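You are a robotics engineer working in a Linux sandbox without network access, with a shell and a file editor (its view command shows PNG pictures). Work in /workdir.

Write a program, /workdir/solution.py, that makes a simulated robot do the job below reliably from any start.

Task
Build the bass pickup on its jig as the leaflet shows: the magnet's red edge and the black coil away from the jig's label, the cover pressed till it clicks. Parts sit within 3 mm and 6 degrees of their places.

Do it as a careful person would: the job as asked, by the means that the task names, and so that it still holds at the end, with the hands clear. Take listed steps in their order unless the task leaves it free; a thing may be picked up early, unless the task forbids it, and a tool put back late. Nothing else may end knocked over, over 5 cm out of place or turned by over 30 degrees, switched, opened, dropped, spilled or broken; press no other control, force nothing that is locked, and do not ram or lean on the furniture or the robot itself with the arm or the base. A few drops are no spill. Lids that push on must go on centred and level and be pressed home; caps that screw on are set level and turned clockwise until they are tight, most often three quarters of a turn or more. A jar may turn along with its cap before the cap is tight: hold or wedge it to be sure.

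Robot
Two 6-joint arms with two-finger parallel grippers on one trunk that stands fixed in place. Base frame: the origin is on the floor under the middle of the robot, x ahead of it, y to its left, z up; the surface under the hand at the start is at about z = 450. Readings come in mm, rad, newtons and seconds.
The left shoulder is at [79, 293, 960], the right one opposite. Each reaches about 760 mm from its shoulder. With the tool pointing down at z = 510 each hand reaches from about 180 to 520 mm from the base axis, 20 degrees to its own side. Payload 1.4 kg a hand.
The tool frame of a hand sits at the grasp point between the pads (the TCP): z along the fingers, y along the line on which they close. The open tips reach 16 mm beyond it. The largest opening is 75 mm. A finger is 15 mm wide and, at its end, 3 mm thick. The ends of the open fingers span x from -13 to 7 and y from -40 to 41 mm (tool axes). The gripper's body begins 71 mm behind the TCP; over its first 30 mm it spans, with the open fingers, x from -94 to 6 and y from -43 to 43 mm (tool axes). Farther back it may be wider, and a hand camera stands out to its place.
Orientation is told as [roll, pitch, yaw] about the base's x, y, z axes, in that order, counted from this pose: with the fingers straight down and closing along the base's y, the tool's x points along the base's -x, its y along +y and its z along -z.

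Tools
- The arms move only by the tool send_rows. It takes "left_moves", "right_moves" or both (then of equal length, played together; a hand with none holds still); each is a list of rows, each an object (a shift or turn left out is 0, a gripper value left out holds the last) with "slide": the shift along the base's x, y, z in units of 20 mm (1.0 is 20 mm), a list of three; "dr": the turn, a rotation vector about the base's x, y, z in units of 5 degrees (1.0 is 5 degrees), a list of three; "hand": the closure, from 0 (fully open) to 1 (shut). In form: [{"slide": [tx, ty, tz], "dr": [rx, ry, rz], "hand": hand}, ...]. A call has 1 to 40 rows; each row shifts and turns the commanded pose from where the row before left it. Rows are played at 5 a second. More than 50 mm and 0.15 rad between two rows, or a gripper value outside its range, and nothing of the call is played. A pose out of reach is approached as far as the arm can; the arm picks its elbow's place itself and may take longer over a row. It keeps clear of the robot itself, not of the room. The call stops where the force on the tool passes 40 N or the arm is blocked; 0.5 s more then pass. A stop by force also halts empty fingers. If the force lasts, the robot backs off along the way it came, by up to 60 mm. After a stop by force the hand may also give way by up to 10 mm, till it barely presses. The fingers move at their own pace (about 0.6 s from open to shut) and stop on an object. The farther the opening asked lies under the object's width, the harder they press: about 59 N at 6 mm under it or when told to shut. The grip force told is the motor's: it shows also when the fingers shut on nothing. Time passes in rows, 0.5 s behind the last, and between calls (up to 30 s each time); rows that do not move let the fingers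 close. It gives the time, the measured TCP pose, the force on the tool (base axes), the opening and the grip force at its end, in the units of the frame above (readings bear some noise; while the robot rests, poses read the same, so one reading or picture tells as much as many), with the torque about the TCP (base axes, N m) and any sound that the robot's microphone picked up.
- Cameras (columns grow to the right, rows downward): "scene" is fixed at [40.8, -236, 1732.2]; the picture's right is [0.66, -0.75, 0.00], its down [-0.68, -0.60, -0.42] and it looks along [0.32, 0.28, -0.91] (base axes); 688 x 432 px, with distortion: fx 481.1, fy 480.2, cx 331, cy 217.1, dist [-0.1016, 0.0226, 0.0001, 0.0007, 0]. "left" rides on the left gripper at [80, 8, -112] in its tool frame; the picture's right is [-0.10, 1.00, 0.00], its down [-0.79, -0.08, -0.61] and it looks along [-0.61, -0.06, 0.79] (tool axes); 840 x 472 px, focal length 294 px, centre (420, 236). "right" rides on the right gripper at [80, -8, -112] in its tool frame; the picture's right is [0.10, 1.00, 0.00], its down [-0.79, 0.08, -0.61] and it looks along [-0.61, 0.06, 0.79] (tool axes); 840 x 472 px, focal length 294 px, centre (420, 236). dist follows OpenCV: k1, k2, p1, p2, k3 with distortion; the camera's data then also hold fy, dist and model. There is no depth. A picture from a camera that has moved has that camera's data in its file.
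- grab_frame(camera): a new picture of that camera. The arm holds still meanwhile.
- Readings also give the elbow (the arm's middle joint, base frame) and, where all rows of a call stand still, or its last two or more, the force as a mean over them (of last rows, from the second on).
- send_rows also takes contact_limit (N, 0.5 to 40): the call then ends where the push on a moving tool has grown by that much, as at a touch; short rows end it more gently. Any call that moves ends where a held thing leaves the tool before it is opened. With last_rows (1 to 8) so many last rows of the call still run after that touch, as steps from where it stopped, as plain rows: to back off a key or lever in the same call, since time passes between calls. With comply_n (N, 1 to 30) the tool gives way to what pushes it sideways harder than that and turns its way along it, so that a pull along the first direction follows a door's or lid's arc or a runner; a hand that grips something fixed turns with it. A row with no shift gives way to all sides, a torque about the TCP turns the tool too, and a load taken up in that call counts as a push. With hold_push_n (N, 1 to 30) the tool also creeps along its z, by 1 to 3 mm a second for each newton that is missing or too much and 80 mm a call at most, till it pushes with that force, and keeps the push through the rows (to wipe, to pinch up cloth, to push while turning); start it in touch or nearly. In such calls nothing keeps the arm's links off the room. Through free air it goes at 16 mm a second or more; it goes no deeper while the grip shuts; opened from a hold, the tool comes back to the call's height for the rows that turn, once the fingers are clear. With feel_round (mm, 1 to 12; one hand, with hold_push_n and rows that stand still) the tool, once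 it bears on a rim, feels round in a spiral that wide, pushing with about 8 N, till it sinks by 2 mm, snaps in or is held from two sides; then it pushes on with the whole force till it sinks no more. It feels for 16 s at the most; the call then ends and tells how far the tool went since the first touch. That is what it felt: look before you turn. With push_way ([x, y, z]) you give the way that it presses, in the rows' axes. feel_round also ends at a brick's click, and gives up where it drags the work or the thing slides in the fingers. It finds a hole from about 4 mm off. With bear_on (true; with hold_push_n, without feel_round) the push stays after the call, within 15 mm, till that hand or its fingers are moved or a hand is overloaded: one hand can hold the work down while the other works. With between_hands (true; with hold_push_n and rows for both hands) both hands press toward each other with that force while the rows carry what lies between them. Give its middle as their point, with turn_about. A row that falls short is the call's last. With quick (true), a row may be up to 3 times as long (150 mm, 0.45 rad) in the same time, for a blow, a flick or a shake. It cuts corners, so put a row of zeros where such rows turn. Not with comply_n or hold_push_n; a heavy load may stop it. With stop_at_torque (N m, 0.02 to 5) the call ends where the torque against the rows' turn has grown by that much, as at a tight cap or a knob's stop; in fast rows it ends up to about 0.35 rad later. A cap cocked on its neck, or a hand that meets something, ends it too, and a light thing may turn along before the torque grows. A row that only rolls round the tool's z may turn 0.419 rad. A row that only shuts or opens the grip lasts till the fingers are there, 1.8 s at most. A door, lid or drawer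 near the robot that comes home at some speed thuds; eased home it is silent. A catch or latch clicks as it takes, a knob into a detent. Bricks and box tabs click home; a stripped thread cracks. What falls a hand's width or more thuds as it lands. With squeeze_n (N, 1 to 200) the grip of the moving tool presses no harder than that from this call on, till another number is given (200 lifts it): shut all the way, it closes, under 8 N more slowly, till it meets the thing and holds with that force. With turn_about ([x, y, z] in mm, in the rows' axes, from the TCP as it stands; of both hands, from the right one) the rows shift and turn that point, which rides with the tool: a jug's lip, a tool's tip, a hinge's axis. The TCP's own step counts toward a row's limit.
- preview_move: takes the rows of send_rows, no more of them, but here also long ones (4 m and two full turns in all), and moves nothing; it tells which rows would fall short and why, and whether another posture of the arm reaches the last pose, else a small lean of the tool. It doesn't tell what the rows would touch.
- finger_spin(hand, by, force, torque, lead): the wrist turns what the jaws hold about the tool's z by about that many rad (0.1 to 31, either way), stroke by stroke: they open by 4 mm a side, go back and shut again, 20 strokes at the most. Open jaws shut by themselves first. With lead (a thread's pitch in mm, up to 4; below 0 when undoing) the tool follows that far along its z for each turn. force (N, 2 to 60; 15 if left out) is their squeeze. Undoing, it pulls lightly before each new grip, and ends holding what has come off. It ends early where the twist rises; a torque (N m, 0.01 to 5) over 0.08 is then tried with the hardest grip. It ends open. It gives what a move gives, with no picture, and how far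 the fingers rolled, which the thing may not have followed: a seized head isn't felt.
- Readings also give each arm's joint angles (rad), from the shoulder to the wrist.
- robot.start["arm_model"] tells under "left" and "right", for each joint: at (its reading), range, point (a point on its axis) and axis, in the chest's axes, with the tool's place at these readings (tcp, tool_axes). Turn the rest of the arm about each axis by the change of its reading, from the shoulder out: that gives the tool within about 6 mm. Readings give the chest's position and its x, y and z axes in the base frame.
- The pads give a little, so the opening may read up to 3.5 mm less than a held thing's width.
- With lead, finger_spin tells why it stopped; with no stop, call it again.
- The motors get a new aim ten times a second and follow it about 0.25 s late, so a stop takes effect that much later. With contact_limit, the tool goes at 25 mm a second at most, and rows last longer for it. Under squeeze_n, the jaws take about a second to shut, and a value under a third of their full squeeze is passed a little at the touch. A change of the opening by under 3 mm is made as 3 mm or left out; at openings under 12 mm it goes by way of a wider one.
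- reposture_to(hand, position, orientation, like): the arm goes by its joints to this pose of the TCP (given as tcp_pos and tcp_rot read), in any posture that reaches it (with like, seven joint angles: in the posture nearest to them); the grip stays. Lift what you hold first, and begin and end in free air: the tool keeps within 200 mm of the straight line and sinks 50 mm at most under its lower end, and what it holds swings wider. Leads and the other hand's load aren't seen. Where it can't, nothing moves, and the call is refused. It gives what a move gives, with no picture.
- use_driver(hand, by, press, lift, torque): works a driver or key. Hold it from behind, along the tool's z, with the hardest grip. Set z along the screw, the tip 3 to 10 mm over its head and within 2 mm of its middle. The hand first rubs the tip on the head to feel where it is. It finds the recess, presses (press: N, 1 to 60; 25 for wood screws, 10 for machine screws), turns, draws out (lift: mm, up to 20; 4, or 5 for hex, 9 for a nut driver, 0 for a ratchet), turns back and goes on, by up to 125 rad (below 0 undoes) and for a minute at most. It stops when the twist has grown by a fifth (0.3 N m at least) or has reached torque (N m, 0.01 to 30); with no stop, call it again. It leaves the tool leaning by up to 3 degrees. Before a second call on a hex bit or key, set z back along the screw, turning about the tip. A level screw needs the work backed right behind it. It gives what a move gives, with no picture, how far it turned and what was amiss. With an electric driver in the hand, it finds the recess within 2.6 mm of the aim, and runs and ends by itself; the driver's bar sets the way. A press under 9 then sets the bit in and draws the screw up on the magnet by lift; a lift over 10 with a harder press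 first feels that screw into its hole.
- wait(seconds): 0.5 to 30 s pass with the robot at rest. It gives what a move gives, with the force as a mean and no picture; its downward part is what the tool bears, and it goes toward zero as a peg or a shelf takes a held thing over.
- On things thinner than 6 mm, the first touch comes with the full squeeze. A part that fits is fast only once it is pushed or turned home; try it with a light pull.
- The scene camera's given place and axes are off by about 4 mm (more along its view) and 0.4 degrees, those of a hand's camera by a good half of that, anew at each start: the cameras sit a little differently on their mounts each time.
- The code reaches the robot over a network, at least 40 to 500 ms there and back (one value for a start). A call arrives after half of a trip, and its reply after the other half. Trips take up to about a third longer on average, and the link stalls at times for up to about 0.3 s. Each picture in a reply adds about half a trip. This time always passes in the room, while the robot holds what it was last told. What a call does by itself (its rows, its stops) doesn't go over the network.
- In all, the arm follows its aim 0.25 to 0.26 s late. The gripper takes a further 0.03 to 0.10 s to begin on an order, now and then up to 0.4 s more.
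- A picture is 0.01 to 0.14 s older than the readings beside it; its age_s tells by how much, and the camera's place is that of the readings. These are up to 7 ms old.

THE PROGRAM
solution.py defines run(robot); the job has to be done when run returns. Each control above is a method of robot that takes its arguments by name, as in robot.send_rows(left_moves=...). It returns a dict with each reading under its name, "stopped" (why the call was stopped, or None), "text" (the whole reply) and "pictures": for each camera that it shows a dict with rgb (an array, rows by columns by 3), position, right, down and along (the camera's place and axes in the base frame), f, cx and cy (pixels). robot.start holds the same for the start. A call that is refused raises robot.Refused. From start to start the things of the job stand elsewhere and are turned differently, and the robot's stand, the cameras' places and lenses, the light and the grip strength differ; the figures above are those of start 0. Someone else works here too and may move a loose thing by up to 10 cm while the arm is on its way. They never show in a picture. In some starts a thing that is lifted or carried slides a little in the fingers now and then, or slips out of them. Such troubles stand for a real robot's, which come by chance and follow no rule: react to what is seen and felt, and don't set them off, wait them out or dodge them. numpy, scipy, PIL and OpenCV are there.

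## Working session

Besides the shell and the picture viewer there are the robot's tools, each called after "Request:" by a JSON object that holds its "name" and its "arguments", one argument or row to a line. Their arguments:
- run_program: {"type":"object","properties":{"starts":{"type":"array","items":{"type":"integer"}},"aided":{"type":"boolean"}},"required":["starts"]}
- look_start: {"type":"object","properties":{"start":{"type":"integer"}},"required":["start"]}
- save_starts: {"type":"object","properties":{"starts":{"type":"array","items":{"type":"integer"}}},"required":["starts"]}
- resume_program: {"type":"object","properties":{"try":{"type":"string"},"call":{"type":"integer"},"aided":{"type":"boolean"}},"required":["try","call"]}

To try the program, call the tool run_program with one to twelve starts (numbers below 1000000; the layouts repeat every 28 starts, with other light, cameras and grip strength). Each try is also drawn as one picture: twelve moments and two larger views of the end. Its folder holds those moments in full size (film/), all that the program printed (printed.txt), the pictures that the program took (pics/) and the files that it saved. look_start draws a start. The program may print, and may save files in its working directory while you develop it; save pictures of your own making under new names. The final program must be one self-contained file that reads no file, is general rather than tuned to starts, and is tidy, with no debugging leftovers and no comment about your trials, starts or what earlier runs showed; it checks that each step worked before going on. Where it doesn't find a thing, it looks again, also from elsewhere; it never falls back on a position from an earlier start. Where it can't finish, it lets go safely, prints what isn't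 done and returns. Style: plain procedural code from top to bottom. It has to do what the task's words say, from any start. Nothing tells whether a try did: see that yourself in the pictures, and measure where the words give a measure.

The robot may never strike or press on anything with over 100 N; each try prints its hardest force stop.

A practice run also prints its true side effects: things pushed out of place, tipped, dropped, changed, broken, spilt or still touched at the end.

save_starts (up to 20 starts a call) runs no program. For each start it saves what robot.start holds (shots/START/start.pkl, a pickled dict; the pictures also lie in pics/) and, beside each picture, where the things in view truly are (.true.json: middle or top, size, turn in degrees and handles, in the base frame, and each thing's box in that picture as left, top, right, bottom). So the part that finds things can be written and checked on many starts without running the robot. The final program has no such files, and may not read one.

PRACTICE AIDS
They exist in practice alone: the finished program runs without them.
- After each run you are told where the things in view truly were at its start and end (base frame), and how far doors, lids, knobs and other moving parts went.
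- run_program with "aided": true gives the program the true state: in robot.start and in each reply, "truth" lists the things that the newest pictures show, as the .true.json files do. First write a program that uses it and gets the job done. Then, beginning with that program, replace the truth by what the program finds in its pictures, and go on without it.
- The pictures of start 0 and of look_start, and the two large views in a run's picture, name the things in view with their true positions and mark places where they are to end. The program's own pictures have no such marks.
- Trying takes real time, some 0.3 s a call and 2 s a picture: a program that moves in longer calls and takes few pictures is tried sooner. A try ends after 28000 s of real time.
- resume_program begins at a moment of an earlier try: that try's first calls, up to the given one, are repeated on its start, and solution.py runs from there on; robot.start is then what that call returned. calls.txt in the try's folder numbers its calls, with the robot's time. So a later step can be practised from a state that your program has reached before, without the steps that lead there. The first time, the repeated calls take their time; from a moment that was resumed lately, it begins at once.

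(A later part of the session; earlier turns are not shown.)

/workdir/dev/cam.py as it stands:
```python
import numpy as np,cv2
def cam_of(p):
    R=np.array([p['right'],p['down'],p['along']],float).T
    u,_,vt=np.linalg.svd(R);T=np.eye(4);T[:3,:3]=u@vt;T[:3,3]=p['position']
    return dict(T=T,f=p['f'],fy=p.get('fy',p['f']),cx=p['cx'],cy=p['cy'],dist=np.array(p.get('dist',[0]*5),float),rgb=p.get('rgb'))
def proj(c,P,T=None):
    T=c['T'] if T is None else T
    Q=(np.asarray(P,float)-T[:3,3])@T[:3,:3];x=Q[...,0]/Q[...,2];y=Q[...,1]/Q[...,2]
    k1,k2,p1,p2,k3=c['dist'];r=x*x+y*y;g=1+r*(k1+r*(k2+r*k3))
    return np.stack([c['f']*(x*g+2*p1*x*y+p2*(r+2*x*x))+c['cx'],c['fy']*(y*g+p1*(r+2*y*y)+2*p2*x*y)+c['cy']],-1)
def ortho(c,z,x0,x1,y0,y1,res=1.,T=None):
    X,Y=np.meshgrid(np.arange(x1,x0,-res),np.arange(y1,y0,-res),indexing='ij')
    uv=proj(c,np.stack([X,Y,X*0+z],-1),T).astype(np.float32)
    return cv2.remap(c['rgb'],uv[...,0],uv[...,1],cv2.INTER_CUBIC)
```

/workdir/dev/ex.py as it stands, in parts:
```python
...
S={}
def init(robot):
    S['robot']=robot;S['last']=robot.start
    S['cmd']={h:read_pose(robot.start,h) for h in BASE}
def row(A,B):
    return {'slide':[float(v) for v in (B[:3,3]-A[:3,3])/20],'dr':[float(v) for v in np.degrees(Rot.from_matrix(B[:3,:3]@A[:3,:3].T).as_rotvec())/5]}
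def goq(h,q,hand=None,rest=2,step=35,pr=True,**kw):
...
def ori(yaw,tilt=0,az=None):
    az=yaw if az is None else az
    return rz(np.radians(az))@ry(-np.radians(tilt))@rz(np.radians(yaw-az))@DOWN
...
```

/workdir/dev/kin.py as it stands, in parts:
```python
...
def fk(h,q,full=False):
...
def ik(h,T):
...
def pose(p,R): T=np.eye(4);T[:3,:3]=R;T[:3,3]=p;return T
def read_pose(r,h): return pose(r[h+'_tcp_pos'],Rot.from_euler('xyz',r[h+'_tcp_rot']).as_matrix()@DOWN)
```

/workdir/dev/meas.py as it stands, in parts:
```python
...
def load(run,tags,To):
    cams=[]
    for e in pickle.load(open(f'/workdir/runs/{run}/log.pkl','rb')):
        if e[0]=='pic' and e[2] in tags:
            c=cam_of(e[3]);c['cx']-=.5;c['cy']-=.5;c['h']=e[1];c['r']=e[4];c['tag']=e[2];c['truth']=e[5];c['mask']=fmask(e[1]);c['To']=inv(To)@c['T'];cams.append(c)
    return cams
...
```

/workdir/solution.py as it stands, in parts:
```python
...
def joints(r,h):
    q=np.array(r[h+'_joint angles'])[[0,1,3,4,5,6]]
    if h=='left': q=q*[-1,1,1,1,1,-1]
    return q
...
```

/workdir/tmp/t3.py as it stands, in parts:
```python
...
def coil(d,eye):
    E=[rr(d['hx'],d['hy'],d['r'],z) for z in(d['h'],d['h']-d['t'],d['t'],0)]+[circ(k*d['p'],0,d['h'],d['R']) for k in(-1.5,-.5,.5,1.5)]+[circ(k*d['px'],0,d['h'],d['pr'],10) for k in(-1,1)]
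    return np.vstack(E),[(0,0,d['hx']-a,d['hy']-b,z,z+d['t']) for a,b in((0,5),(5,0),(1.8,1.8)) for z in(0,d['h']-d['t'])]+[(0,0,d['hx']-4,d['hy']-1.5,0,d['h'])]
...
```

```bash
cd /workdir
cat > tmp/main.py <<'E'
def run(robot):
    init(robot)
    band=np.radians([.4,1.7,.9,1.25,1.1,.9]);mid=np.radians([0,.25,.1,0,0,0])
    h='right';q=ik(h,pose([420,-60,825],ori(90,10)));r=goq(h,q)
    def send(qs):
        Ts=[S['cmd'][h]]+[fk(h,x) for x in qs];r=robot.send_rows(right_moves=[row(a,b) for a,b in zip(Ts,Ts[1:])]);S['cmd'][h]=Ts[-1];S['last']=r
        return ik(h,read_pose(r,h))
    qm=ik(h,read_pose(r,h));rest=lambda:qm-mid+band*[.35,0,0,0,.35,.35]
    qm=send([rest()]);out=[]
    for js in ((0,3),(4,2),(1,5)):
        for a in (1.1,1.25,1.4,1.55,1.7,1.9,2.2):
            for sg in (1,1,-1,-1):
                p=rest()
                for j in js: p[j]=qm[j]-mid[j]+sg*a*band[j]
                q0=qm;qm=send([p,rest()]);out.append((js,a,sg,qm-q0))
    pickle.dump(out,open('log.pkl','wb'))
E
cat dev/kin.py dev/ex.py tmp/main.py | sed 's/pr=True/pr=False/' > solution.py
cat > tmp/t.py <<'E'
import sys;sys.path.insert(0,'dev')
from vis0 import *
L=pickle.load(open(f'runs/008_start6/log.pkl','rb'))
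X=[];Y=[]
for e in L:
    if e[0]!='move':continue
    q=ik('right',read_pose(e[3],'right'));T,pt,ax=fk('right',q,True)
    tau=np.cross(ax,T[:3,3]-pt)@e[3]['right_wrist_force']/1000+ax@e[3]['right_wrist_torque']
    X.append(q-e[2]);Y.append(tau)
X=np.array(X);Y=np.array(Y)
for j in range(6): print(j,np.polyfit(X[:,j],Y[:,j],1),np.corrcoef(X[:,j],Y[:,j])[0,1])
E
python3 tmp/t.py
```

```text
0 [25.6  -0.01] 0.6073591557899658
1 [7.49 0.1 ] 0.3191382278195077
2 [61.54 -0.18] 0.8528078561777122
3 [-8.19  0.  ] -0.19538969231841655
4 [2.88 0.01] 0.37241786772307983
5 [4.55 0.  ] 0.45352434791277274
```

Request:
{"name": "run_program", "arguments": {
  "starts": [6,18,9]
}}

```text
start 6: the program ran to its end; ended at 103 s after 86 calls; force stops 0; side effects: none; picture: runs/009_start6/film.png
truly, at the start (base frame, mm): base plate middle [280.0, 78.0, 757.0], turned -63.0 degrees; bar magnet middle [282.0, -234.0, 744.0], turned -177.0 degrees; black coil middle [508.0, -232.0, 746.0], turned -149.0 degrees; cream coil middle [546.0, -95.0, 746.0], turned -175.0 degrees; pole piece middle [368.0, -132.0, 752.0], turned -139.0 degrees; pole piece middle [626.0, 119.0, 752.0], turned -89.0 degrees; pole piece middle [273.0, -18.0, 752.0], turned 115.0 degrees; pole piece middle [406.0, 258.0, 752.0], turned 6.0 degrees; pole piece middle [422.0, -170.0, 752.0], turned -127.0 degrees; pole piece middle [594.0, 200.0, 752.0], turned -49.0 degrees; pole piece middle [409.0, -126.0, 752.0], turned 17.0 degrees; pole piece middle [563.0, -139.0, 752.0], turned 11.0 degrees; mounting ring middle [570.0, 3.0, 745.0], turned 147.0 degrees; pickup cover middle [266.0, -105.0, 751.0], turned -95.0 degrees; pointer knob middle [362.0, 327.0, 749.0], turned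 -70.0 degrees; pointer knob middle [428.0, 327.0, 749.0], turned -125.0 degrees
truly, at the end (base frame, mm): base plate middle [280.0, 78.0, 757.0], turned -63.0 degrees; bar magnet middle [282.0, -234.0, 744.0], turned -177.0 degrees; black coil middle [508.0, -232.0, 746.0], turned -149.0 degrees; cream coil middle [546.0, -95.0, 746.0], turned -175.0 degrees; pole piece middle [368.0, -132.0, 752.0], turned -139.0 degrees; pole piece middle [626.0, 119.0, 752.0], turned -89.0 degrees; pole piece middle [273.0, -18.0, 752.0], turned 115.0 degrees; pole piece middle [406.0, 258.0, 752.0], turned 6.0 degrees; pole piece middle [422.0, -170.0, 752.0], turned -127.0 degrees; pole piece middle [594.0, 200.0, 752.0], turned -49.0 degrees; pole piece middle [409.0, -126.0, 752.0], turned 17.0 degrees; pole piece middle [563.0, -139.0, 752.0], turned 11.0 degrees; mounting ring middle [570.0, 3.0, 745.0], turned 147.0 degrees; pickup cover middle [266.0, -105.0, 751.0], turned -95.0 degrees; pointer knob middle [362.0, 327.0, 749.0], turned -70.0 degrees; pointer knob middle [428.0, 327.0, 749.0], turned -125.0 degrees

start 18: the program ran to its end; ended at 88 s after 86 calls; force stops 0; side effects: none; picture: runs/009_start18/film.png
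truly, at the start (base frame, mm): base plate middle [339.0, 155.0, 749.0], turned 91.0 degrees; bar magnet middle [429.0, -294.0, 744.0], turned -145.0 degrees; black coil middle [552.0, -245.0, 746.0], turned 159.0 degrees; cream coil middle [349.0, -108.0, 746.0], turned 66.0 degrees; pole piece middle [609.0, -49.0, 752.0], turned -177.0 degrees; pole piece middle [280.0, -116.0, 752.0], turned 1.0 degrees; pole piece middle [582.0, -167.0, 752.0], turned 11.0 degrees; pole piece middle [567.0, 48.0, 752.0], turned -81.0 degrees; pole piece middle [630.0, -131.0, 752.0], turned -21.0 degrees; pole piece middle [426.0, -212.0, 752.0], turned -169.0 degrees; pole piece middle [458.0, -233.0, 752.0], turned 128.0 degrees; pole piece middle [442.0, -175.0, 752.0], turned -23.0 degrees; mounting ring middle [542.0, -77.0, 745.0], turned -91.0 degrees; pickup cover middle [285.0, -250.0, 751.0], turned -47.0 degrees; pointer knob middle [362.0, 277.0, 749.0], turned -70.0 degrees; pointer knob middle [428.0, 277.0, 749.0], turned -125.0 degrees
truly, at the end (base frame, mm): base plate middle [339.0, 155.0, 749.0], turned 91.0 degrees; bar magnet middle [429.0, -294.0, 744.0], turned -145.0 degrees; black coil middle [552.0, -245.0, 746.0], turned 159.0 degrees; cream coil middle [349.0, -108.0, 746.0], turned 66.0 degrees; pole piece middle [609.0, -49.0, 752.0], turned -177.0 degrees; pole piece middle [280.0, -116.0, 752.0], turned 1.0 degrees; pole piece middle [582.0, -167.0, 752.0], turned 11.0 degrees; pole piece middle [567.0, 48.0, 752.0], turned -81.0 degrees; pole piece middle [630.0, -131.0, 752.0], turned -21.0 degrees; pole piece middle [426.0, -212.0, 752.0], turned -169.0 degrees; pole piece middle [458.0, -233.0, 752.0], turned 128.0 degrees; pole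 piece middle [442.0, -175.0, 752.0], turned -23.0 degrees; mounting ring middle [542.0, -77.0, 745.0], turned -91.0 degrees; pickup cover middle [285.0, -250.0, 751.0], turned -47.0 degrees; pointer knob middle [362.0, 277.0, 749.0], turned -70.0 degrees; pointer knob middle [428.0, 277.0, 749.0], turned -125.0 degrees

start 9: the program ran to its end; ended at 87 s after 86 calls; force stops 0; side effects: none; picture: runs/009_start9/film.png
truly, at the start (base frame, mm): base plate middle [352.0, 79.0, 757.0], turned -45.0 degrees; bar magnet middle [371.0, -53.0, 744.0], turned -108.0 degrees; black coil middle [563.0, -220.0, 746.0], turned -123.0 degrees; cream coil middle [464.0, -272.0, 746.0], turned 28.0 degrees; pole piece middle [548.0, -104.0, 752.0], turned 141.0 degrees; pole piece middle [293.0, -67.0, 752.0], turned 143.0 degrees; pole piece middle [381.0, 194.0, 752.0], turned -63.0 degrees; pole piece middle [453.0, 258.0, 752.0], turned -4.0 degrees; pole piece middle [390.0, -185.0, 752.0], turned -163.0 degrees; pole piece middle [482.0, -137.0, 752.0], turned 177.0 degrees; pole piece middle [632.0, -78.0, 752.0], turned -111.0 degrees; pole piece middle [442.0, -156.0, 752.0], turned 43.0 degrees; mounting ring middle [597.0, 23.0, 745.0], turned 122.0 degrees; pickup cover middle [309.0, -225.0, 751.0], turned 100.0 degrees; pointer knob middle [412.0, 326.0, 749.0], turned -70.0 degrees; pointer knob middle [478.0, 327.0, 749.0], turned -125.0 degrees
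truly, at the end (base frame, mm): base plate middle [352.0, 79.0, 757.0], turned -45.0 degrees; bar magnet middle [371.0, -53.0, 744.0], turned -108.0 degrees; black coil middle [563.0, -220.0, 746.0], turned -123.0 degrees; cream coil middle [464.0, -272.0, 746.0], turned 28.0 degrees; pole piece middle [548.0, -104.0, 752.0], turned 141.0 degrees; pole piece middle [293.0, -67.0, 752.0], turned 143.0 degrees; pole piece middle [381.0, 194.0, 752.0], turned -63.0 degrees; pole piece middle [453.0, 258.0, 752.0], turned -4.0 degrees; pole piece middle [390.0, -185.0, 752.0], turned -163.0 degrees; pole piece middle [482.0, -137.0, 752.0], turned 177.0 degrees; pole piece middle [632.0, -78.0, 752.0], turned -111.0 degrees; pole piece middle [442.0, -156.0, 752.0], turned 43.0 degrees; mounting ring middle [597.0, 23.0, 745.0], turned 122.0 degrees; pickup cover middle [309.0, -225.0, 751.0], turned 100.0 degrees; pointer knob middle [412.0, 326.0, 749.0], turned -70.0 degrees; pointer knob middle [478.0, 327.0, 749.0], turned -125.0 degrees
```

```bash
cd /workdir; cat > tmp/t.py <<'E'
import sys;sys.path.insert(0,'dev')
from vis0 import *
D=[pickle.load(open(f'runs/009_start{s}/log.pkl','rb')) for s in (6,18,9)]
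for j in range(6):
    print('J',j+1)
    for a in (1.1,1.25,1.4,1.55,1.7,1.9,2.2):
        print(' ',a,*[np.round(np.degrees([o[3][j]*o[2] for o in d if j in o[0] and o[1]==a])*100).astype(int) for d in D])
E
python3 tmp/t.py
```

```text
J 1
  1.1 [ 0 -1  0  0] [ 5 -3  2  1] [ 7 -1  6  2]
  1.25 [ 2 -2 -2 -4] [ 6 -2  3  1] [ 2  6 -2 -2]
  1.4 [ 0  2  3 -1] [ 4  0  8 -6] [ 3  0 -1 -1]
  1.55 [ 0  2  6 -5] [ 2  1  3 -1] [-1 -1  8 -8]
  1.7 [ 1 -2  2 -2] [ 7  7 -2  2] [ 3 -1 14 -4]
  1.9 [5 5 4 6] [-1 11  1  7] [7 6 0 1]
  2.2 [6 2 5 8] [ 4 11  3  2] [13 24 -1 -4]
J 2
  1.1 [ 0 -1  4 -2] [1 2 7 1] [ 7 -2  1 -3]
  1.25 [-2  0 -2  1] [-1 -1 -2  1] [1 0 7 0]
  1.4 [ 2 -1 -1 -1] [-2  2 -1 -2] [ 6 -2  0 -5]
  1.55 [ 3  1  8 -1] [-1 -3  1 -4] [13 11 -3 10]
  1.7 [-1  7  5  7] [-4  0  0 -1] [17  7 -4 10]
  1.9 [-1 15 19 36] [19 12  4  9] [62 45 11 20]
  2.2 [16 46 33 35] [76 67 29  5] [74 25 45 23]
J 3
  1.1 [ 1 -9 -7  3] [1 0 2 3] [ 1  3 -5 -1]
  1.25 [ 3  1  8 33] [14 -3 -3  4] [1 2 6 5]
  1.4 [ 0 -1 -3 -1] [-6 -1 -8  5] [0 3 9 2]
  1.55 [-4  3  7  2] [-6 17 19  1] [ 7  0  2 -1]
  1.7 [ 10 -13  17   8] [22 52 18 -1] [31  5 41  0]
  1.9 [ 2 31 38 21] [ 9 -4  1 29] [-1 20 -4  4]
  2.2 [ 9 27 37 31] [ -2   4  44 -10] [16 18 19  4]
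J 4
  1.1 [ 6  3 14  0] [12  5 -1  5] [ 9  3 -1 -1]
  1.25 [ 1 12 10  1] [11 10 -4 -1] [25  2 11  2]
  1.4 [ 2 -1  7 -2] [-3 18 18  0] [20 48 13 -3]
  1.55 [20  1 -2 17] [ 2 13 -4 17] [37 28  7 25]
  1.7 [21 12 17 32] [35 36 -7 13] [30 19 25  1]
  1.9 [75 20 23 17] [49 74 58 49] [29 56 22 31]
  2.2 [70 36 34 20] [80 22 76 27] [75 65 42 23]
J 5
  1.1 [0 9 9 0] [0 0 0 0] [0 0 9 0]
  1.25 [-1  0  0  0] [7 0 9 0] [16  0  9  0]
  1.4 [5 0 0 1] [10  0  9  0] [0 0 3 0]
  1.55 [ 5  0  0 -3] [9 7 7 0] [ 3 13 13  0]
  1.7 [3 5 8 0] [14  3  7  0] [16 16 16 -3]
  1.9 [16 20 11 -5] [16 13  9 -6] [21  9  9  0]
  2.2 [33 25 10 10] [17 16 17  9] [25 25 12 16]
J 6
  1.1 [0 2 0 3] [ 6 11 10  0] [ 5  6 10  7]
  1.25 [-2  0 -2  0] [3 0 0 0] [21  7 -1 -3]
  1.4 [-5  4  8 -3] [ 2 10  4 -2] [24 30  3  1]
  1.55 [ 4 -2  5 -7] [13  8  6 -1] [45 26  2 -6]
  1.7 [19  7  8 14] [ 7 23 -1 -1] [32 11 14  5]
  1.9 [12  3  5 13] [30 27  1  3] [53 50 22 16]
  2.2 [12 24 14 26] [22 43 16 -5] [44 66  2  1]
```

```bash
cd /workdir
mkdir -p src; cat > src/a_head.py <<'E'
"""Builds the bass pickup on its jig, guided by the two hand cameras.

Lengths are in mm, angles in rad, poses are 4x4 matrices in the base frame.
A part's own frame lies in the middle of its underside, x along its length.
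"""
import cv2
import numpy as np
from scipy.spatial.transform import Rotation

inv = np.linalg.inv
norm = np.linalg.norm
rad = np.radians
RNG = np.random.default_rng(0)
UP = np.array([0.0, 0.0, 1.0])
BENCH_Z = 740.0
SIDE = {"left": 1, "right": -1}

JOB = {}      # the robot, its last reply and the progress of the work
ARMS = {}     # per hand: command, readings and calibration
THINGS = {}   # per name: shape and pose of all that has been found


# ---------------------------------------------------------------- geometry

def shift(x=0.0, y=0.0, z=0.0):
    pose = np.eye(4)
    pose[:3, 3] = x, y, z
    return pose


def spin(axis, angle):
    """Rotation about the x (0), y (1) or z (2) axis; angle may be an array."""
    pose = np.tile(np.eye(4), np.shape(angle) + (1, 1))
    i, j = (axis + 1) % 3, (axis + 2) % 3
    pose[..., i, i] = pose[..., j, j] = np.cos(angle)
    pose[..., j, i] = np.sin(angle)
    pose[..., i, j] = -np.sin(angle)
    return pose


def twist_pose(twist):
    """Pose (or poses) from a shift and a rotation vector."""
    twist = np.asarray(twist, float)
    pose = np.tile(np.eye(4), twist.shape[:-1] + (1, 1))
    pose[..., :3, :3] = Rotation.from_rotvec(twist[..., 3:]).as_matrix()
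    pose[..., :3, 3] = twist[..., :3]
    return pose


def pose_twist(pose):
    return np.r_[pose[:3, 3], Rotation.from_matrix(pose[:3, :3]).as_rotvec()]


def carry(pose, points):
    return np.asarray(points, float) @ pose[:3, :3].T + pose[:3, 3]


def heading(pose):
    return np.arctan2(pose[1, 0], pose[0, 0])


def on_bench(x, y, yaw=0.0, height=0.0):
    return shift(x, y, BENCH_Z + height) @ spin(2, yaw)


def spread(mm, degrees):
    """Covariance of a pose from its standard deviations (one or three each)."""
    return np.diag(np.r_[np.ones(3) * mm, rad(np.ones(3) * degrees)] ** 2)


E
cat > src/b_arm.py <<'E'
# ---------------------------------------------------------------- the arms

SHOULDER_OUT, UPPER_ARM, FOREARM, WRIST_LINK = 20.0, 264.0, (245.0, 60.0), 74.0
WRIST_TO_TCP = np.array([44.0, 0.0, 166.3])
JOINT_LOW = np.array([-2.58, -1.535, 0.035, -1.535, 0.035, -2.059])
JOINT_HIGH = np.array([2.58, 2.059, 3.054, 1.535, 3.106, 2.059])
POINTING_DOWN = np.diag([-1.0, 1.0, -1.0, 1.0])
FULL_OPENING = 75.0

FRICTION = rad([0.4, 1.6, 0.9, 1.25, 1.05, 0.85])    # how far a moving joint trails its command
DROOP = rad([0.0, 0.25, 0.1, 0.0, 0.0, 0.0])         # middle of that band
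BACKLASH = rad([0.065, 0.0, 0.0, 0.0, 0.065, 0.03])  # reading minus link, by the side that is driven
FLEX = np.array([0.12, 0.04, 0.04, 0.04, 0.05, 0.05])
GRAVITY_SIDE = np.array([0.35, 0.0, 0.0, 0.0, 0.35, 0.35])


def arm_chain(hand, q):
    """Tool pose at joint angles q, with a point on each joint's axis and the axis."""
    side = SIDE[hand]
    links = ((ARMS[hand]["root"], 2, q[0]),
             (shift(SHOULDER_OUT), 1, q[1]),
             (shift(z=UPPER_ARM), 1, q[2] - np.pi / 2),
             (shift(FOREARM[0], 0, FOREARM[1]), 1, q[3]),
             (shift(WRIST_LINK), 2, side * (q[4] - np.pi / 2)),
             (np.eye(4), 0, q[5]))
    pose, points, axes = np.eye(4), [], []
    for link, axis, angle in links:
        pose = pose @ link @ spin(axis, angle)
        points.append(pose[:3, 3])
        axes.append(pose[:3, axis])
    axes[4] = axes[4] * side
    return pose @ spin(1, np.pi / 2) @ shift(*WRIST_TO_TCP), np.array(points), np.array(axes)


def tool_at(hand, q):
    return arm_chain(hand, q)[0]


def joints_for(hand, pose):
    """Joint angles for one tool pose or a stack of them; NaN where out of reach."""
    turn = pose[..., :3, :3]
    wrist = pose[..., :3, 3] - turn @ WRIST_TO_TCP - ARMS[hand]["root"][:3, 3]
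    swing = np.arctan2(wrist[..., 1], wrist[..., 0])
    local = spin(2, -swing)[..., :3, :3] @ turn
    sideways = np.arcsin(np.clip(local[..., 1, 2], -1, 1))
    pitch = np.arctan2(-local[..., 2, 2], local[..., 0, 2])
    rest = (spin(2, -sideways) @ spin(1, -pitch))[..., :3, :3] @ local
    roll = np.arctan2(rest[..., 2, 1], rest[..., 1, 1])
    out = np.hypot(wrist[..., 0], wrist[..., 1]) - SHOULDER_OUT - WRIST_LINK * np.cos(pitch)
    up = wrist[..., 2] + WRIST_LINK * np.sin(pitch)
    span = np.hypot(out, up)
    cosine = (UPPER_ARM ** 2 + span ** 2 - norm(FOREARM) ** 2) / (2 * UPPER_ARM * span)
    shoulder = np.arctan2(out, up) - np.arccos(np.where(abs(cosine) <= 1, cosine, np.nan))
    forearm = np.arctan2(FOREARM[1], FOREARM[0]) - np.arctan2(
        up - UPPER_ARM * np.cos(shoulder), out - UPPER_ARM * np.sin(shoulder))
    return np.stack([swing, shoulder, forearm - shoulder + np.pi / 2, pitch - forearm,
                     np.pi / 2 + SIDE[hand] * sideways, roll], -1)


def joint_room(q):
    """Angle left to the nearest joint limit or to the stretched elbow; -1 out of reach."""
    room = np.minimum(q - JOINT_LOW, JOINT_HIGH - q).min(-1)
    return np.nan_to_num(np.minimum(room, (q[..., 2] - 0.45) / 2), nan=-1.0)


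def gravity_load(hand, q):
    """Weight moment on each joint, in N m."""
    pose, points, axes = arm_chain(hand, q)
    masses = ((1, 1.4, (points[1] + points[2]) / 2), (2, 1.0, (points[2] + points[3]) / 2),
              (3, 0.45, points[4]), (5, 0.8, carry(pose, [-35, 0, -100])))
    load = np.zeros(6)
    for joint, mass, centre in masses:
        moment = np.cross(centre - points[:joint + 1], -0.00981 * mass * UP)
        load[:joint + 1] += (moment * axes[:joint + 1]).sum(1)
    return load


def joint_error(hand, q):
    """True joint angles less those that are read, as far as calibrated."""
    errors = ARMS[hand]["errors"]
    return errors[:6] + errors[6:12] * gravity_load(hand, q)


def read_pose(reply, hand):
    pose = shift(*reply[hand + "_tcp_pos"])
    pose[:3, :3] = Rotation.from_euler("xyz", reply[hand + "_tcp_rot"]).as_matrix()
    return pose @ POINTING_DOWN


def take_readings(reply):
    """Stores each arm's joint angles, freed of the give between motor and link."""
    JOB["reply"] = reply
    for hand, arm in ARMS.items():
        q = joints_for(hand, read_pose(reply, hand))
        lead = arm["command"] - q
        arm["q"] = q - BACKLASH * np.tanh(lead / (0.1 * FRICTION)) - FLEX * lead
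        arm["opening"] = reply[hand + "_opening"]


def true_joints(hand):
    return ARMS[hand]["q"] + joint_error(hand, ARMS[hand]["q"])


def tool_pose(hand):
    return tool_at(hand, true_joints(hand))


def set_up(robot):
    JOB.clear()
    THINGS.clear()
    JOB.update(robot=robot, sightings=[], views=[], sounds="")
    start = robot.start
    for hand in SIDE:
        points = np.array(start["arm_model"][hand]["point"]) + start["chest position"]
        ARMS[hand] = {"root": shift(points[0, 0], points[0, 1], points[1, 2]), "errors": np.zeros(18),
                      "friction": FRICTION.copy(), "pulse": np.array([1.9, 1.6, 1.6, 1.35, 1.5, 1.4])}
        ARMS[hand]["command"] = joints_for(hand, read_pose(start, hand))
        ARMS[hand]["mount"] = inv(read_pose(start, hand)) @ camera_pose(start["pictures"][hand])
    take_readings(start)


# ---------------------------------------------------------------- motion

def row_between(first, second):
    turn = Rotation.from_matrix(second[:3, :3] @ first[:3, :3].T).as_rotvec(degrees=True)
    return {"slide": ((second[:3, 3] - first[:3, 3]) / 20).tolist(), "dr": (turn / 5).tolist()}


def row_size(row):
    """A row's length as a share of the longest that is played."""
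    return max(norm(row["slide"]) * 20 / 49, rad(norm(row["dr"]) * 5) / 0.147)


def play(hand, commands, opening=None, **options):
    """Sends a list of joint commands, one row each or as many as it takes."""
    arm = ARMS[hand]
    steps, last = [], arm["command"]
    for command in commands:
        command = np.clip(command, JOINT_LOW + 0.01, JOINT_HIGH - 0.01)
        command[2] = max(command[2], 0.36)
        count = 1 + int(1.1 * row_size(row_between(tool_at(hand, last), tool_at(hand, command))))
        steps += list(np.linspace(last, command, count + 1)[1:])
        last = command
    for first in range(0, len(steps), 40):
        chunk = steps[first:first + 40]
        poses = [tool_at(hand, q) for q in [arm["command"]] + chunk]
        rows = [row_between(a, b) for a, b in zip(poses, poses[1:])]
        if opening is not None:
            rows[0]["hand"] = float(np.clip(1 - opening / FULL_OPENING, 0, 1))
        reply = JOB["robot"].send_rows(**{hand + "_moves": rows}, **options)
        arm["command"] = chunk[-1]
        take_readings(reply)


def resting_command(hand, q):
    """The command under which the joints stay at q without creeping."""
    return q - DROOP + GRAVITY_SIDE * ARMS[hand]["friction"]


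def follow(hand, path, opening=None, relax=True):
    """Moves along true joint angles, leading each joint by its friction."""
    arm = ARMS[hand]
    path = np.array([arm["q"]] + [q - joint_error(hand, q) for q in path])
    leads = np.clip(np.diff(path, axis=0) * len(path) / rad(0.3), -1, 1) * arm["friction"]
    commands = [path[0] - DROOP + 0.9 * leads[0]] + list(path[1:] - DROOP + leads)
    if relax:
        commands += [commands[-1]] * 2 + [resting_command(hand, path[-1])]
    play(hand, commands, opening)


def swing_to(hand, pose, opening=None):
    """Moves through free air, evenly in the joints."""
    here, there = true_joints(hand), joints_for(hand, pose)
    count = 1 + int(max(1.4 * row_size(row_between(tool_at(hand, here), pose)), abs(there - here).max() / 0.12))
    follow(hand, np.linspace(here, there, count + 1)[1:], opening)


def hand_pose(x, y, z, yaw, lean):
    """Tool pose whose camera looks toward yaw, the hand leaning back by lean."""
    return shift(x, y, z) @ spin(2, yaw) @ spin(1, -lean) @ POINTING_DOWN


def camera_pose(picture):
    axes = np.array([picture["right"], picture["down"], picture["along"]]).T
    pose = shift(*picture["position"])
    pose[:3, :3] = Rotation.from_matrix(axes).as_matrix()
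    return pose


E
cat > tmp/main.py <<'E'
import pickle
SURVEY = ((260, 270, 880, 0, -8), (260, 80, 880, 0, -8), (380, 90, 880, 0, -3), (380, 290, 880, 0, -5),
          (500, 290, 870, 0, 0), (530, 110, 870, -10, 15), (560, 230, 860, -90, 5), (420, 130, 910, -90, 0),
          (290, 130, 880, -80, 10), (430, 150, 870, 55, 0))
def run(robot):
    set_up(robot); out=[]
    def grab(hand,tag):
        r=robot.grab_frame(camera=hand);p=dict(r['pictures'][hand]);p['rgb']=cv2.imencode('.png',p['rgb'])[1]
        out.append(dict(hand=hand,tag=tag,pic=p,q=ARMS[hand]['q'],cmd=ARMS[hand]['command'],opening=ARMS[hand]['opening'],reply={k:v for k,v in JOB['reply'].items() if k not in('pictures','truth')},truth=r.get('truth')))
    for h in SIDE: swing_to(h,hand_pose(260,SIDE[h]*420,970,0,0))
    for h,s in SIDE.items():
        for k,(x,y,z,yaw,lean) in enumerate(SURVEY):
            T=hand_pose(x,s*y,z,rad(s*yaw),rad(lean))
            if joint_room(joints_for(h,T))<.03: print('noreach',k);continue
            swing_to(h,T,75 if k==0 else 0)
            q=joints_for(h,T)
            if abs(ARMS[h]['q']-q).max()>.02: print(h,k,np.degrees(ARMS[h]['q']-q).round(1),[l for l in JOB['reply']['text'].split('\n') if not l.startswith(('left_','right_','chest','time'))])
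            grab(h,k)
        for k,(x,y,z,yaw,lean) in enumerate(((430,60,850,-90,10),(420,30,840,-80,30),(420,40,850,-20,20),(400,40,880,40,15))):
            T=hand_pose(x,s*y,z,rad(s*yaw),rad(lean))
            if joint_room(joints_for(h,T))<.03: print('noreach j',k);continue
            swing_to(h,T,0);grab(h,10+k)
        swing_to(h,hand_pose(260,s*420,970,0,0))
    pickle.dump((out,{k:v for k,v in robot.start.items() if k not in('pictures','truth')},{h:{k:v for k,v in robot.start['pictures'][h].items() if k!='rgb'} for h in SIDE}),open('survey.pkl','wb'))
E
cat src/a_head.py src/b_arm.py tmp/main.py > solution.py
cat > tmp/t.py <<'E'
import sys;sys.path.insert(0,'.')
from solution import *
class R: start=pickle.load(open('shots/0/start.pkl','rb'))
set_up(R)
for h,s in SIDE.items():
  print(abs(tool_at(h,ARMS[h]['command'])-read_pose(R.start,h)).max())
  print([round(float(joint_room(joints_for(h,hand_pose(x,s*y,z,rad(s*yaw),rad(lean))))),2) for x,y,z,yaw,lean in SURVEY+((430,60,850,-90,10),(420,30,840,-80,30),(420,40,850,-20,20),(400,40,880,40,15),(260,420,970,0,0))])
sys.path.insert(0,'dev')
from cam import *
ims=[]
for st in (8,18):
  c=cam_of(pickle.load(open(f'shots/{st}/start.pkl','rb'))['pictures']['scene']);o=ortho(c,905,0,300,-500,500)[:,:,::-1].copy()
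  for x in range(0,300,50): cv2.line(o,(0,x),(1000,x),(0,255,255))
  for y in range(0,1000,100): cv2.line(o,(y,0),(y,300),(0,255,255))
  ims.append(o)
cv2.imwrite('tmp/a.png',np.vstack(ims))
E
python3 tmp/t.py
```

```text
2.2737367544323206e-13
[0.52, 0.47, 0.36, 0.43, 0.23, 0.2, 0.06, 0.32, 0.73, 0.48, 0.44, 0.61, 0.56, 0.45, 0.26]
2.2737367544323206e-13
[0.52, 0.47, 0.36, 0.43, 0.23, 0.2, 0.06, 0.32, 0.73, 0.48, 0.44, 0.61, 0.56, 0.45, 0.26]
```

View /workdir/tmp/a.png

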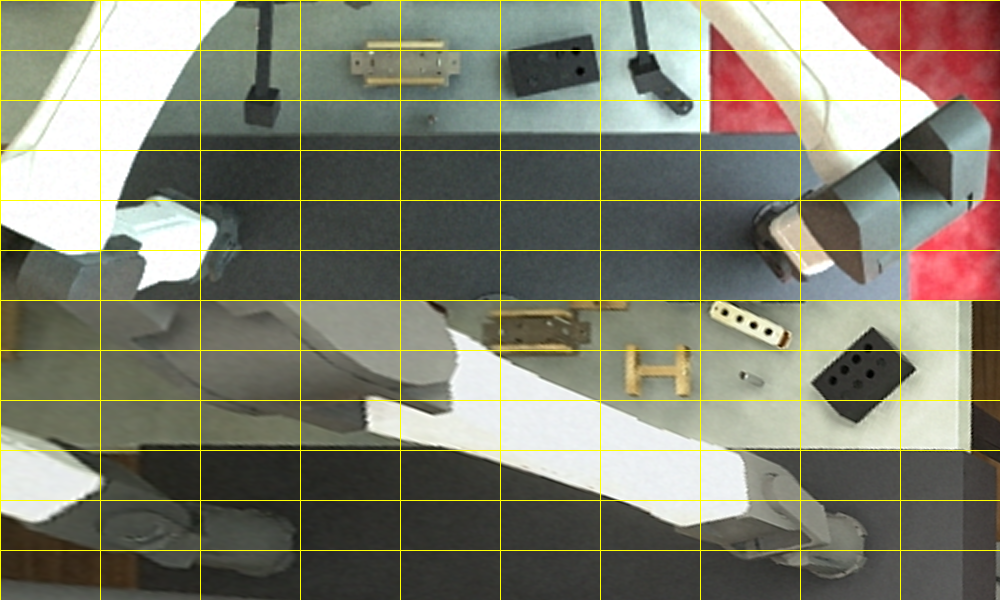

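```bash
cd /workdir && ls -la . src dev tmp runs
```

```text
.:
total 52
drwxr-xr-x  9 agent agent  4096 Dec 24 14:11 .
drwxr-xr-x 22 root  root   4096 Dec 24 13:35 ..
drwxr-xr-x  2 agent agent  4096 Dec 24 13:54 dev
drwxr-xr-x  2 agent agent  4096 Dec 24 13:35 pics
drwxr-xr-x 12 agent agent  4096 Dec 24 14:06 runs
drwxr-xr-x 30 agent agent  4096 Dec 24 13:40 shots
-rw-r--r--  1 agent agent 11908 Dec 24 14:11 solution.py
drwxr-xr-x  2 agent agent  4096 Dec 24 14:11 src
drwxr-xr-x  3 agent agent  4096 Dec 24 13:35 start0
drwxr-xr-x  2 agent agent  4096 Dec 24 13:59 tmp

dev:
total 32
drwxr-xr-x 2 agent agent 4096 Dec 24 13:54 .
drwxr-xr-x 9 agent agent 4096 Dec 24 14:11 ..
-rw-r--r-- 1 agent agent  868 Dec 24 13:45 cam.py
-rw-r--r-- 1 agent agent 2167 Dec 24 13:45 ex.py
-rw-r--r-- 1 agent agent 2150 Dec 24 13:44 kin.py
-rw-r--r-- 1 agent agent 5730 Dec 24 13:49 meas.py
-rw-r--r-- 1 agent agent 1954 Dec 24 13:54 vis0.py

runs:
total 48
drwxr-xr-x 12 agent agent 4096 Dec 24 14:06 .
drwxr-xr-x  9 agent agent 4096 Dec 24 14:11 ..
drwxr-xr-x  3 agent agent 4096 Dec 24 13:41 003_start3
drwxr-xr-x  4 agent agent 4096 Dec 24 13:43 004_start3
drwxr-xr-x  4 agent agent 4096 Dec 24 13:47 005_start2
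drwxr-xr-x  4 agent agent 4096 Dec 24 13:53 006_start2
drwxr-xr-x  4 agent agent 4096 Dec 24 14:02 007_start6
drwxr-xr-x  4 agent agent 4096 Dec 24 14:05 008_start18
drwxr-xr-x  4 agent agent 4096 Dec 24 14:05 008_start6
drwxr-xr-x  4 agent agent 4096 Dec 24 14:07 009_start18
drwxr-xr-x  4 agent agent 4096 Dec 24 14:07 009_start6
drwxr-xr-x  4 agent agent 4096 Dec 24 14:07 009_start9

src:
total 20
drwxr-xr-x 2 agent agent 4096 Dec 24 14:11 .
drwxr-xr-x 9 agent agent 4096 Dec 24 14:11 ..
-rw-r--r-- 1 agent agent 2048 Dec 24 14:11 a_head.py
-rw-r--r-- 1 agent agent 8061 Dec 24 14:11 b_arm.py

tmp:
total 2050356
drwxr-xr-x 2 agent agent      4096 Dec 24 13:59 .
drwxr-xr-x 9 agent agent      4096 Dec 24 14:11 ..
-rw-r--r-- 1 agent agent    704939 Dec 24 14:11 a.png
-rw-r--r-- 1 agent agent   1551710 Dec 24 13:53 b.png
-rw-r--r-- 1 agent agent       686 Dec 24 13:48 crop.py
-rw-r--r-- 1 agent agent    946587 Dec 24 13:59 d_cover.png
-rw-r--r-- 1 agent agent    964837 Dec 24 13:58 d_cream.png
-rw-r--r-- 1 agent agent    944559 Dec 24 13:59 d_magnet.png
-rw-r--r-- 1 agent agent    932951 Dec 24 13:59 d_plate.png
-rw-r--r-- 1 agent agent    850832 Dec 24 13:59 d_ring.png
-rw-r--r-- 1 agent agent 180832474 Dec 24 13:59 fit_cover.pkl
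-rw-r--r-- 1 agent agent 452093959 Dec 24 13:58 fit_cream.pkl
-rw-r--r-- 1 agent agent 452054574 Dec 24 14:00 fit_magnet.pkl
-rw-r--r-- 1 agent agent 723390819 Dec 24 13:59 fit_plate.pkl
-rw-r--r-- 1 agent agent 271253236 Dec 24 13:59 fit_ring.pkl
-rw-r--r-- 1 agent agent    410488 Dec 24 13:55 jc.pkl
-rw-r--r-- 1 agent agent       976 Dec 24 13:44 kin0.py
-rw-r--r-- 1 agent agent       601 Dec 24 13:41 lay.py
-rw-r--r-- 1 agent agent   3923523 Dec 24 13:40 m0.png
-rw-r--r-- 1 agent agent   4078073 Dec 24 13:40 m18.png
-rw-r--r-- 1 agent agent    480101 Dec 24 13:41 m27.png
-rw-r--r-- 1 agent agent   4055232 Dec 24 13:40 m9.png
-rw-r--r-- 1 agent agent      1799 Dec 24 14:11 main.py
-rw-r--r-- 1 agent agent       455 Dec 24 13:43 mont.py
-rw-r--r-- 1 agent agent       830 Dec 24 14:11 t.py
-rw-r--r-- 1 agent agent      1734 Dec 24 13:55 t2.py
-rw-r--r-- 1 agent agent      3108 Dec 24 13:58 t3.py
```

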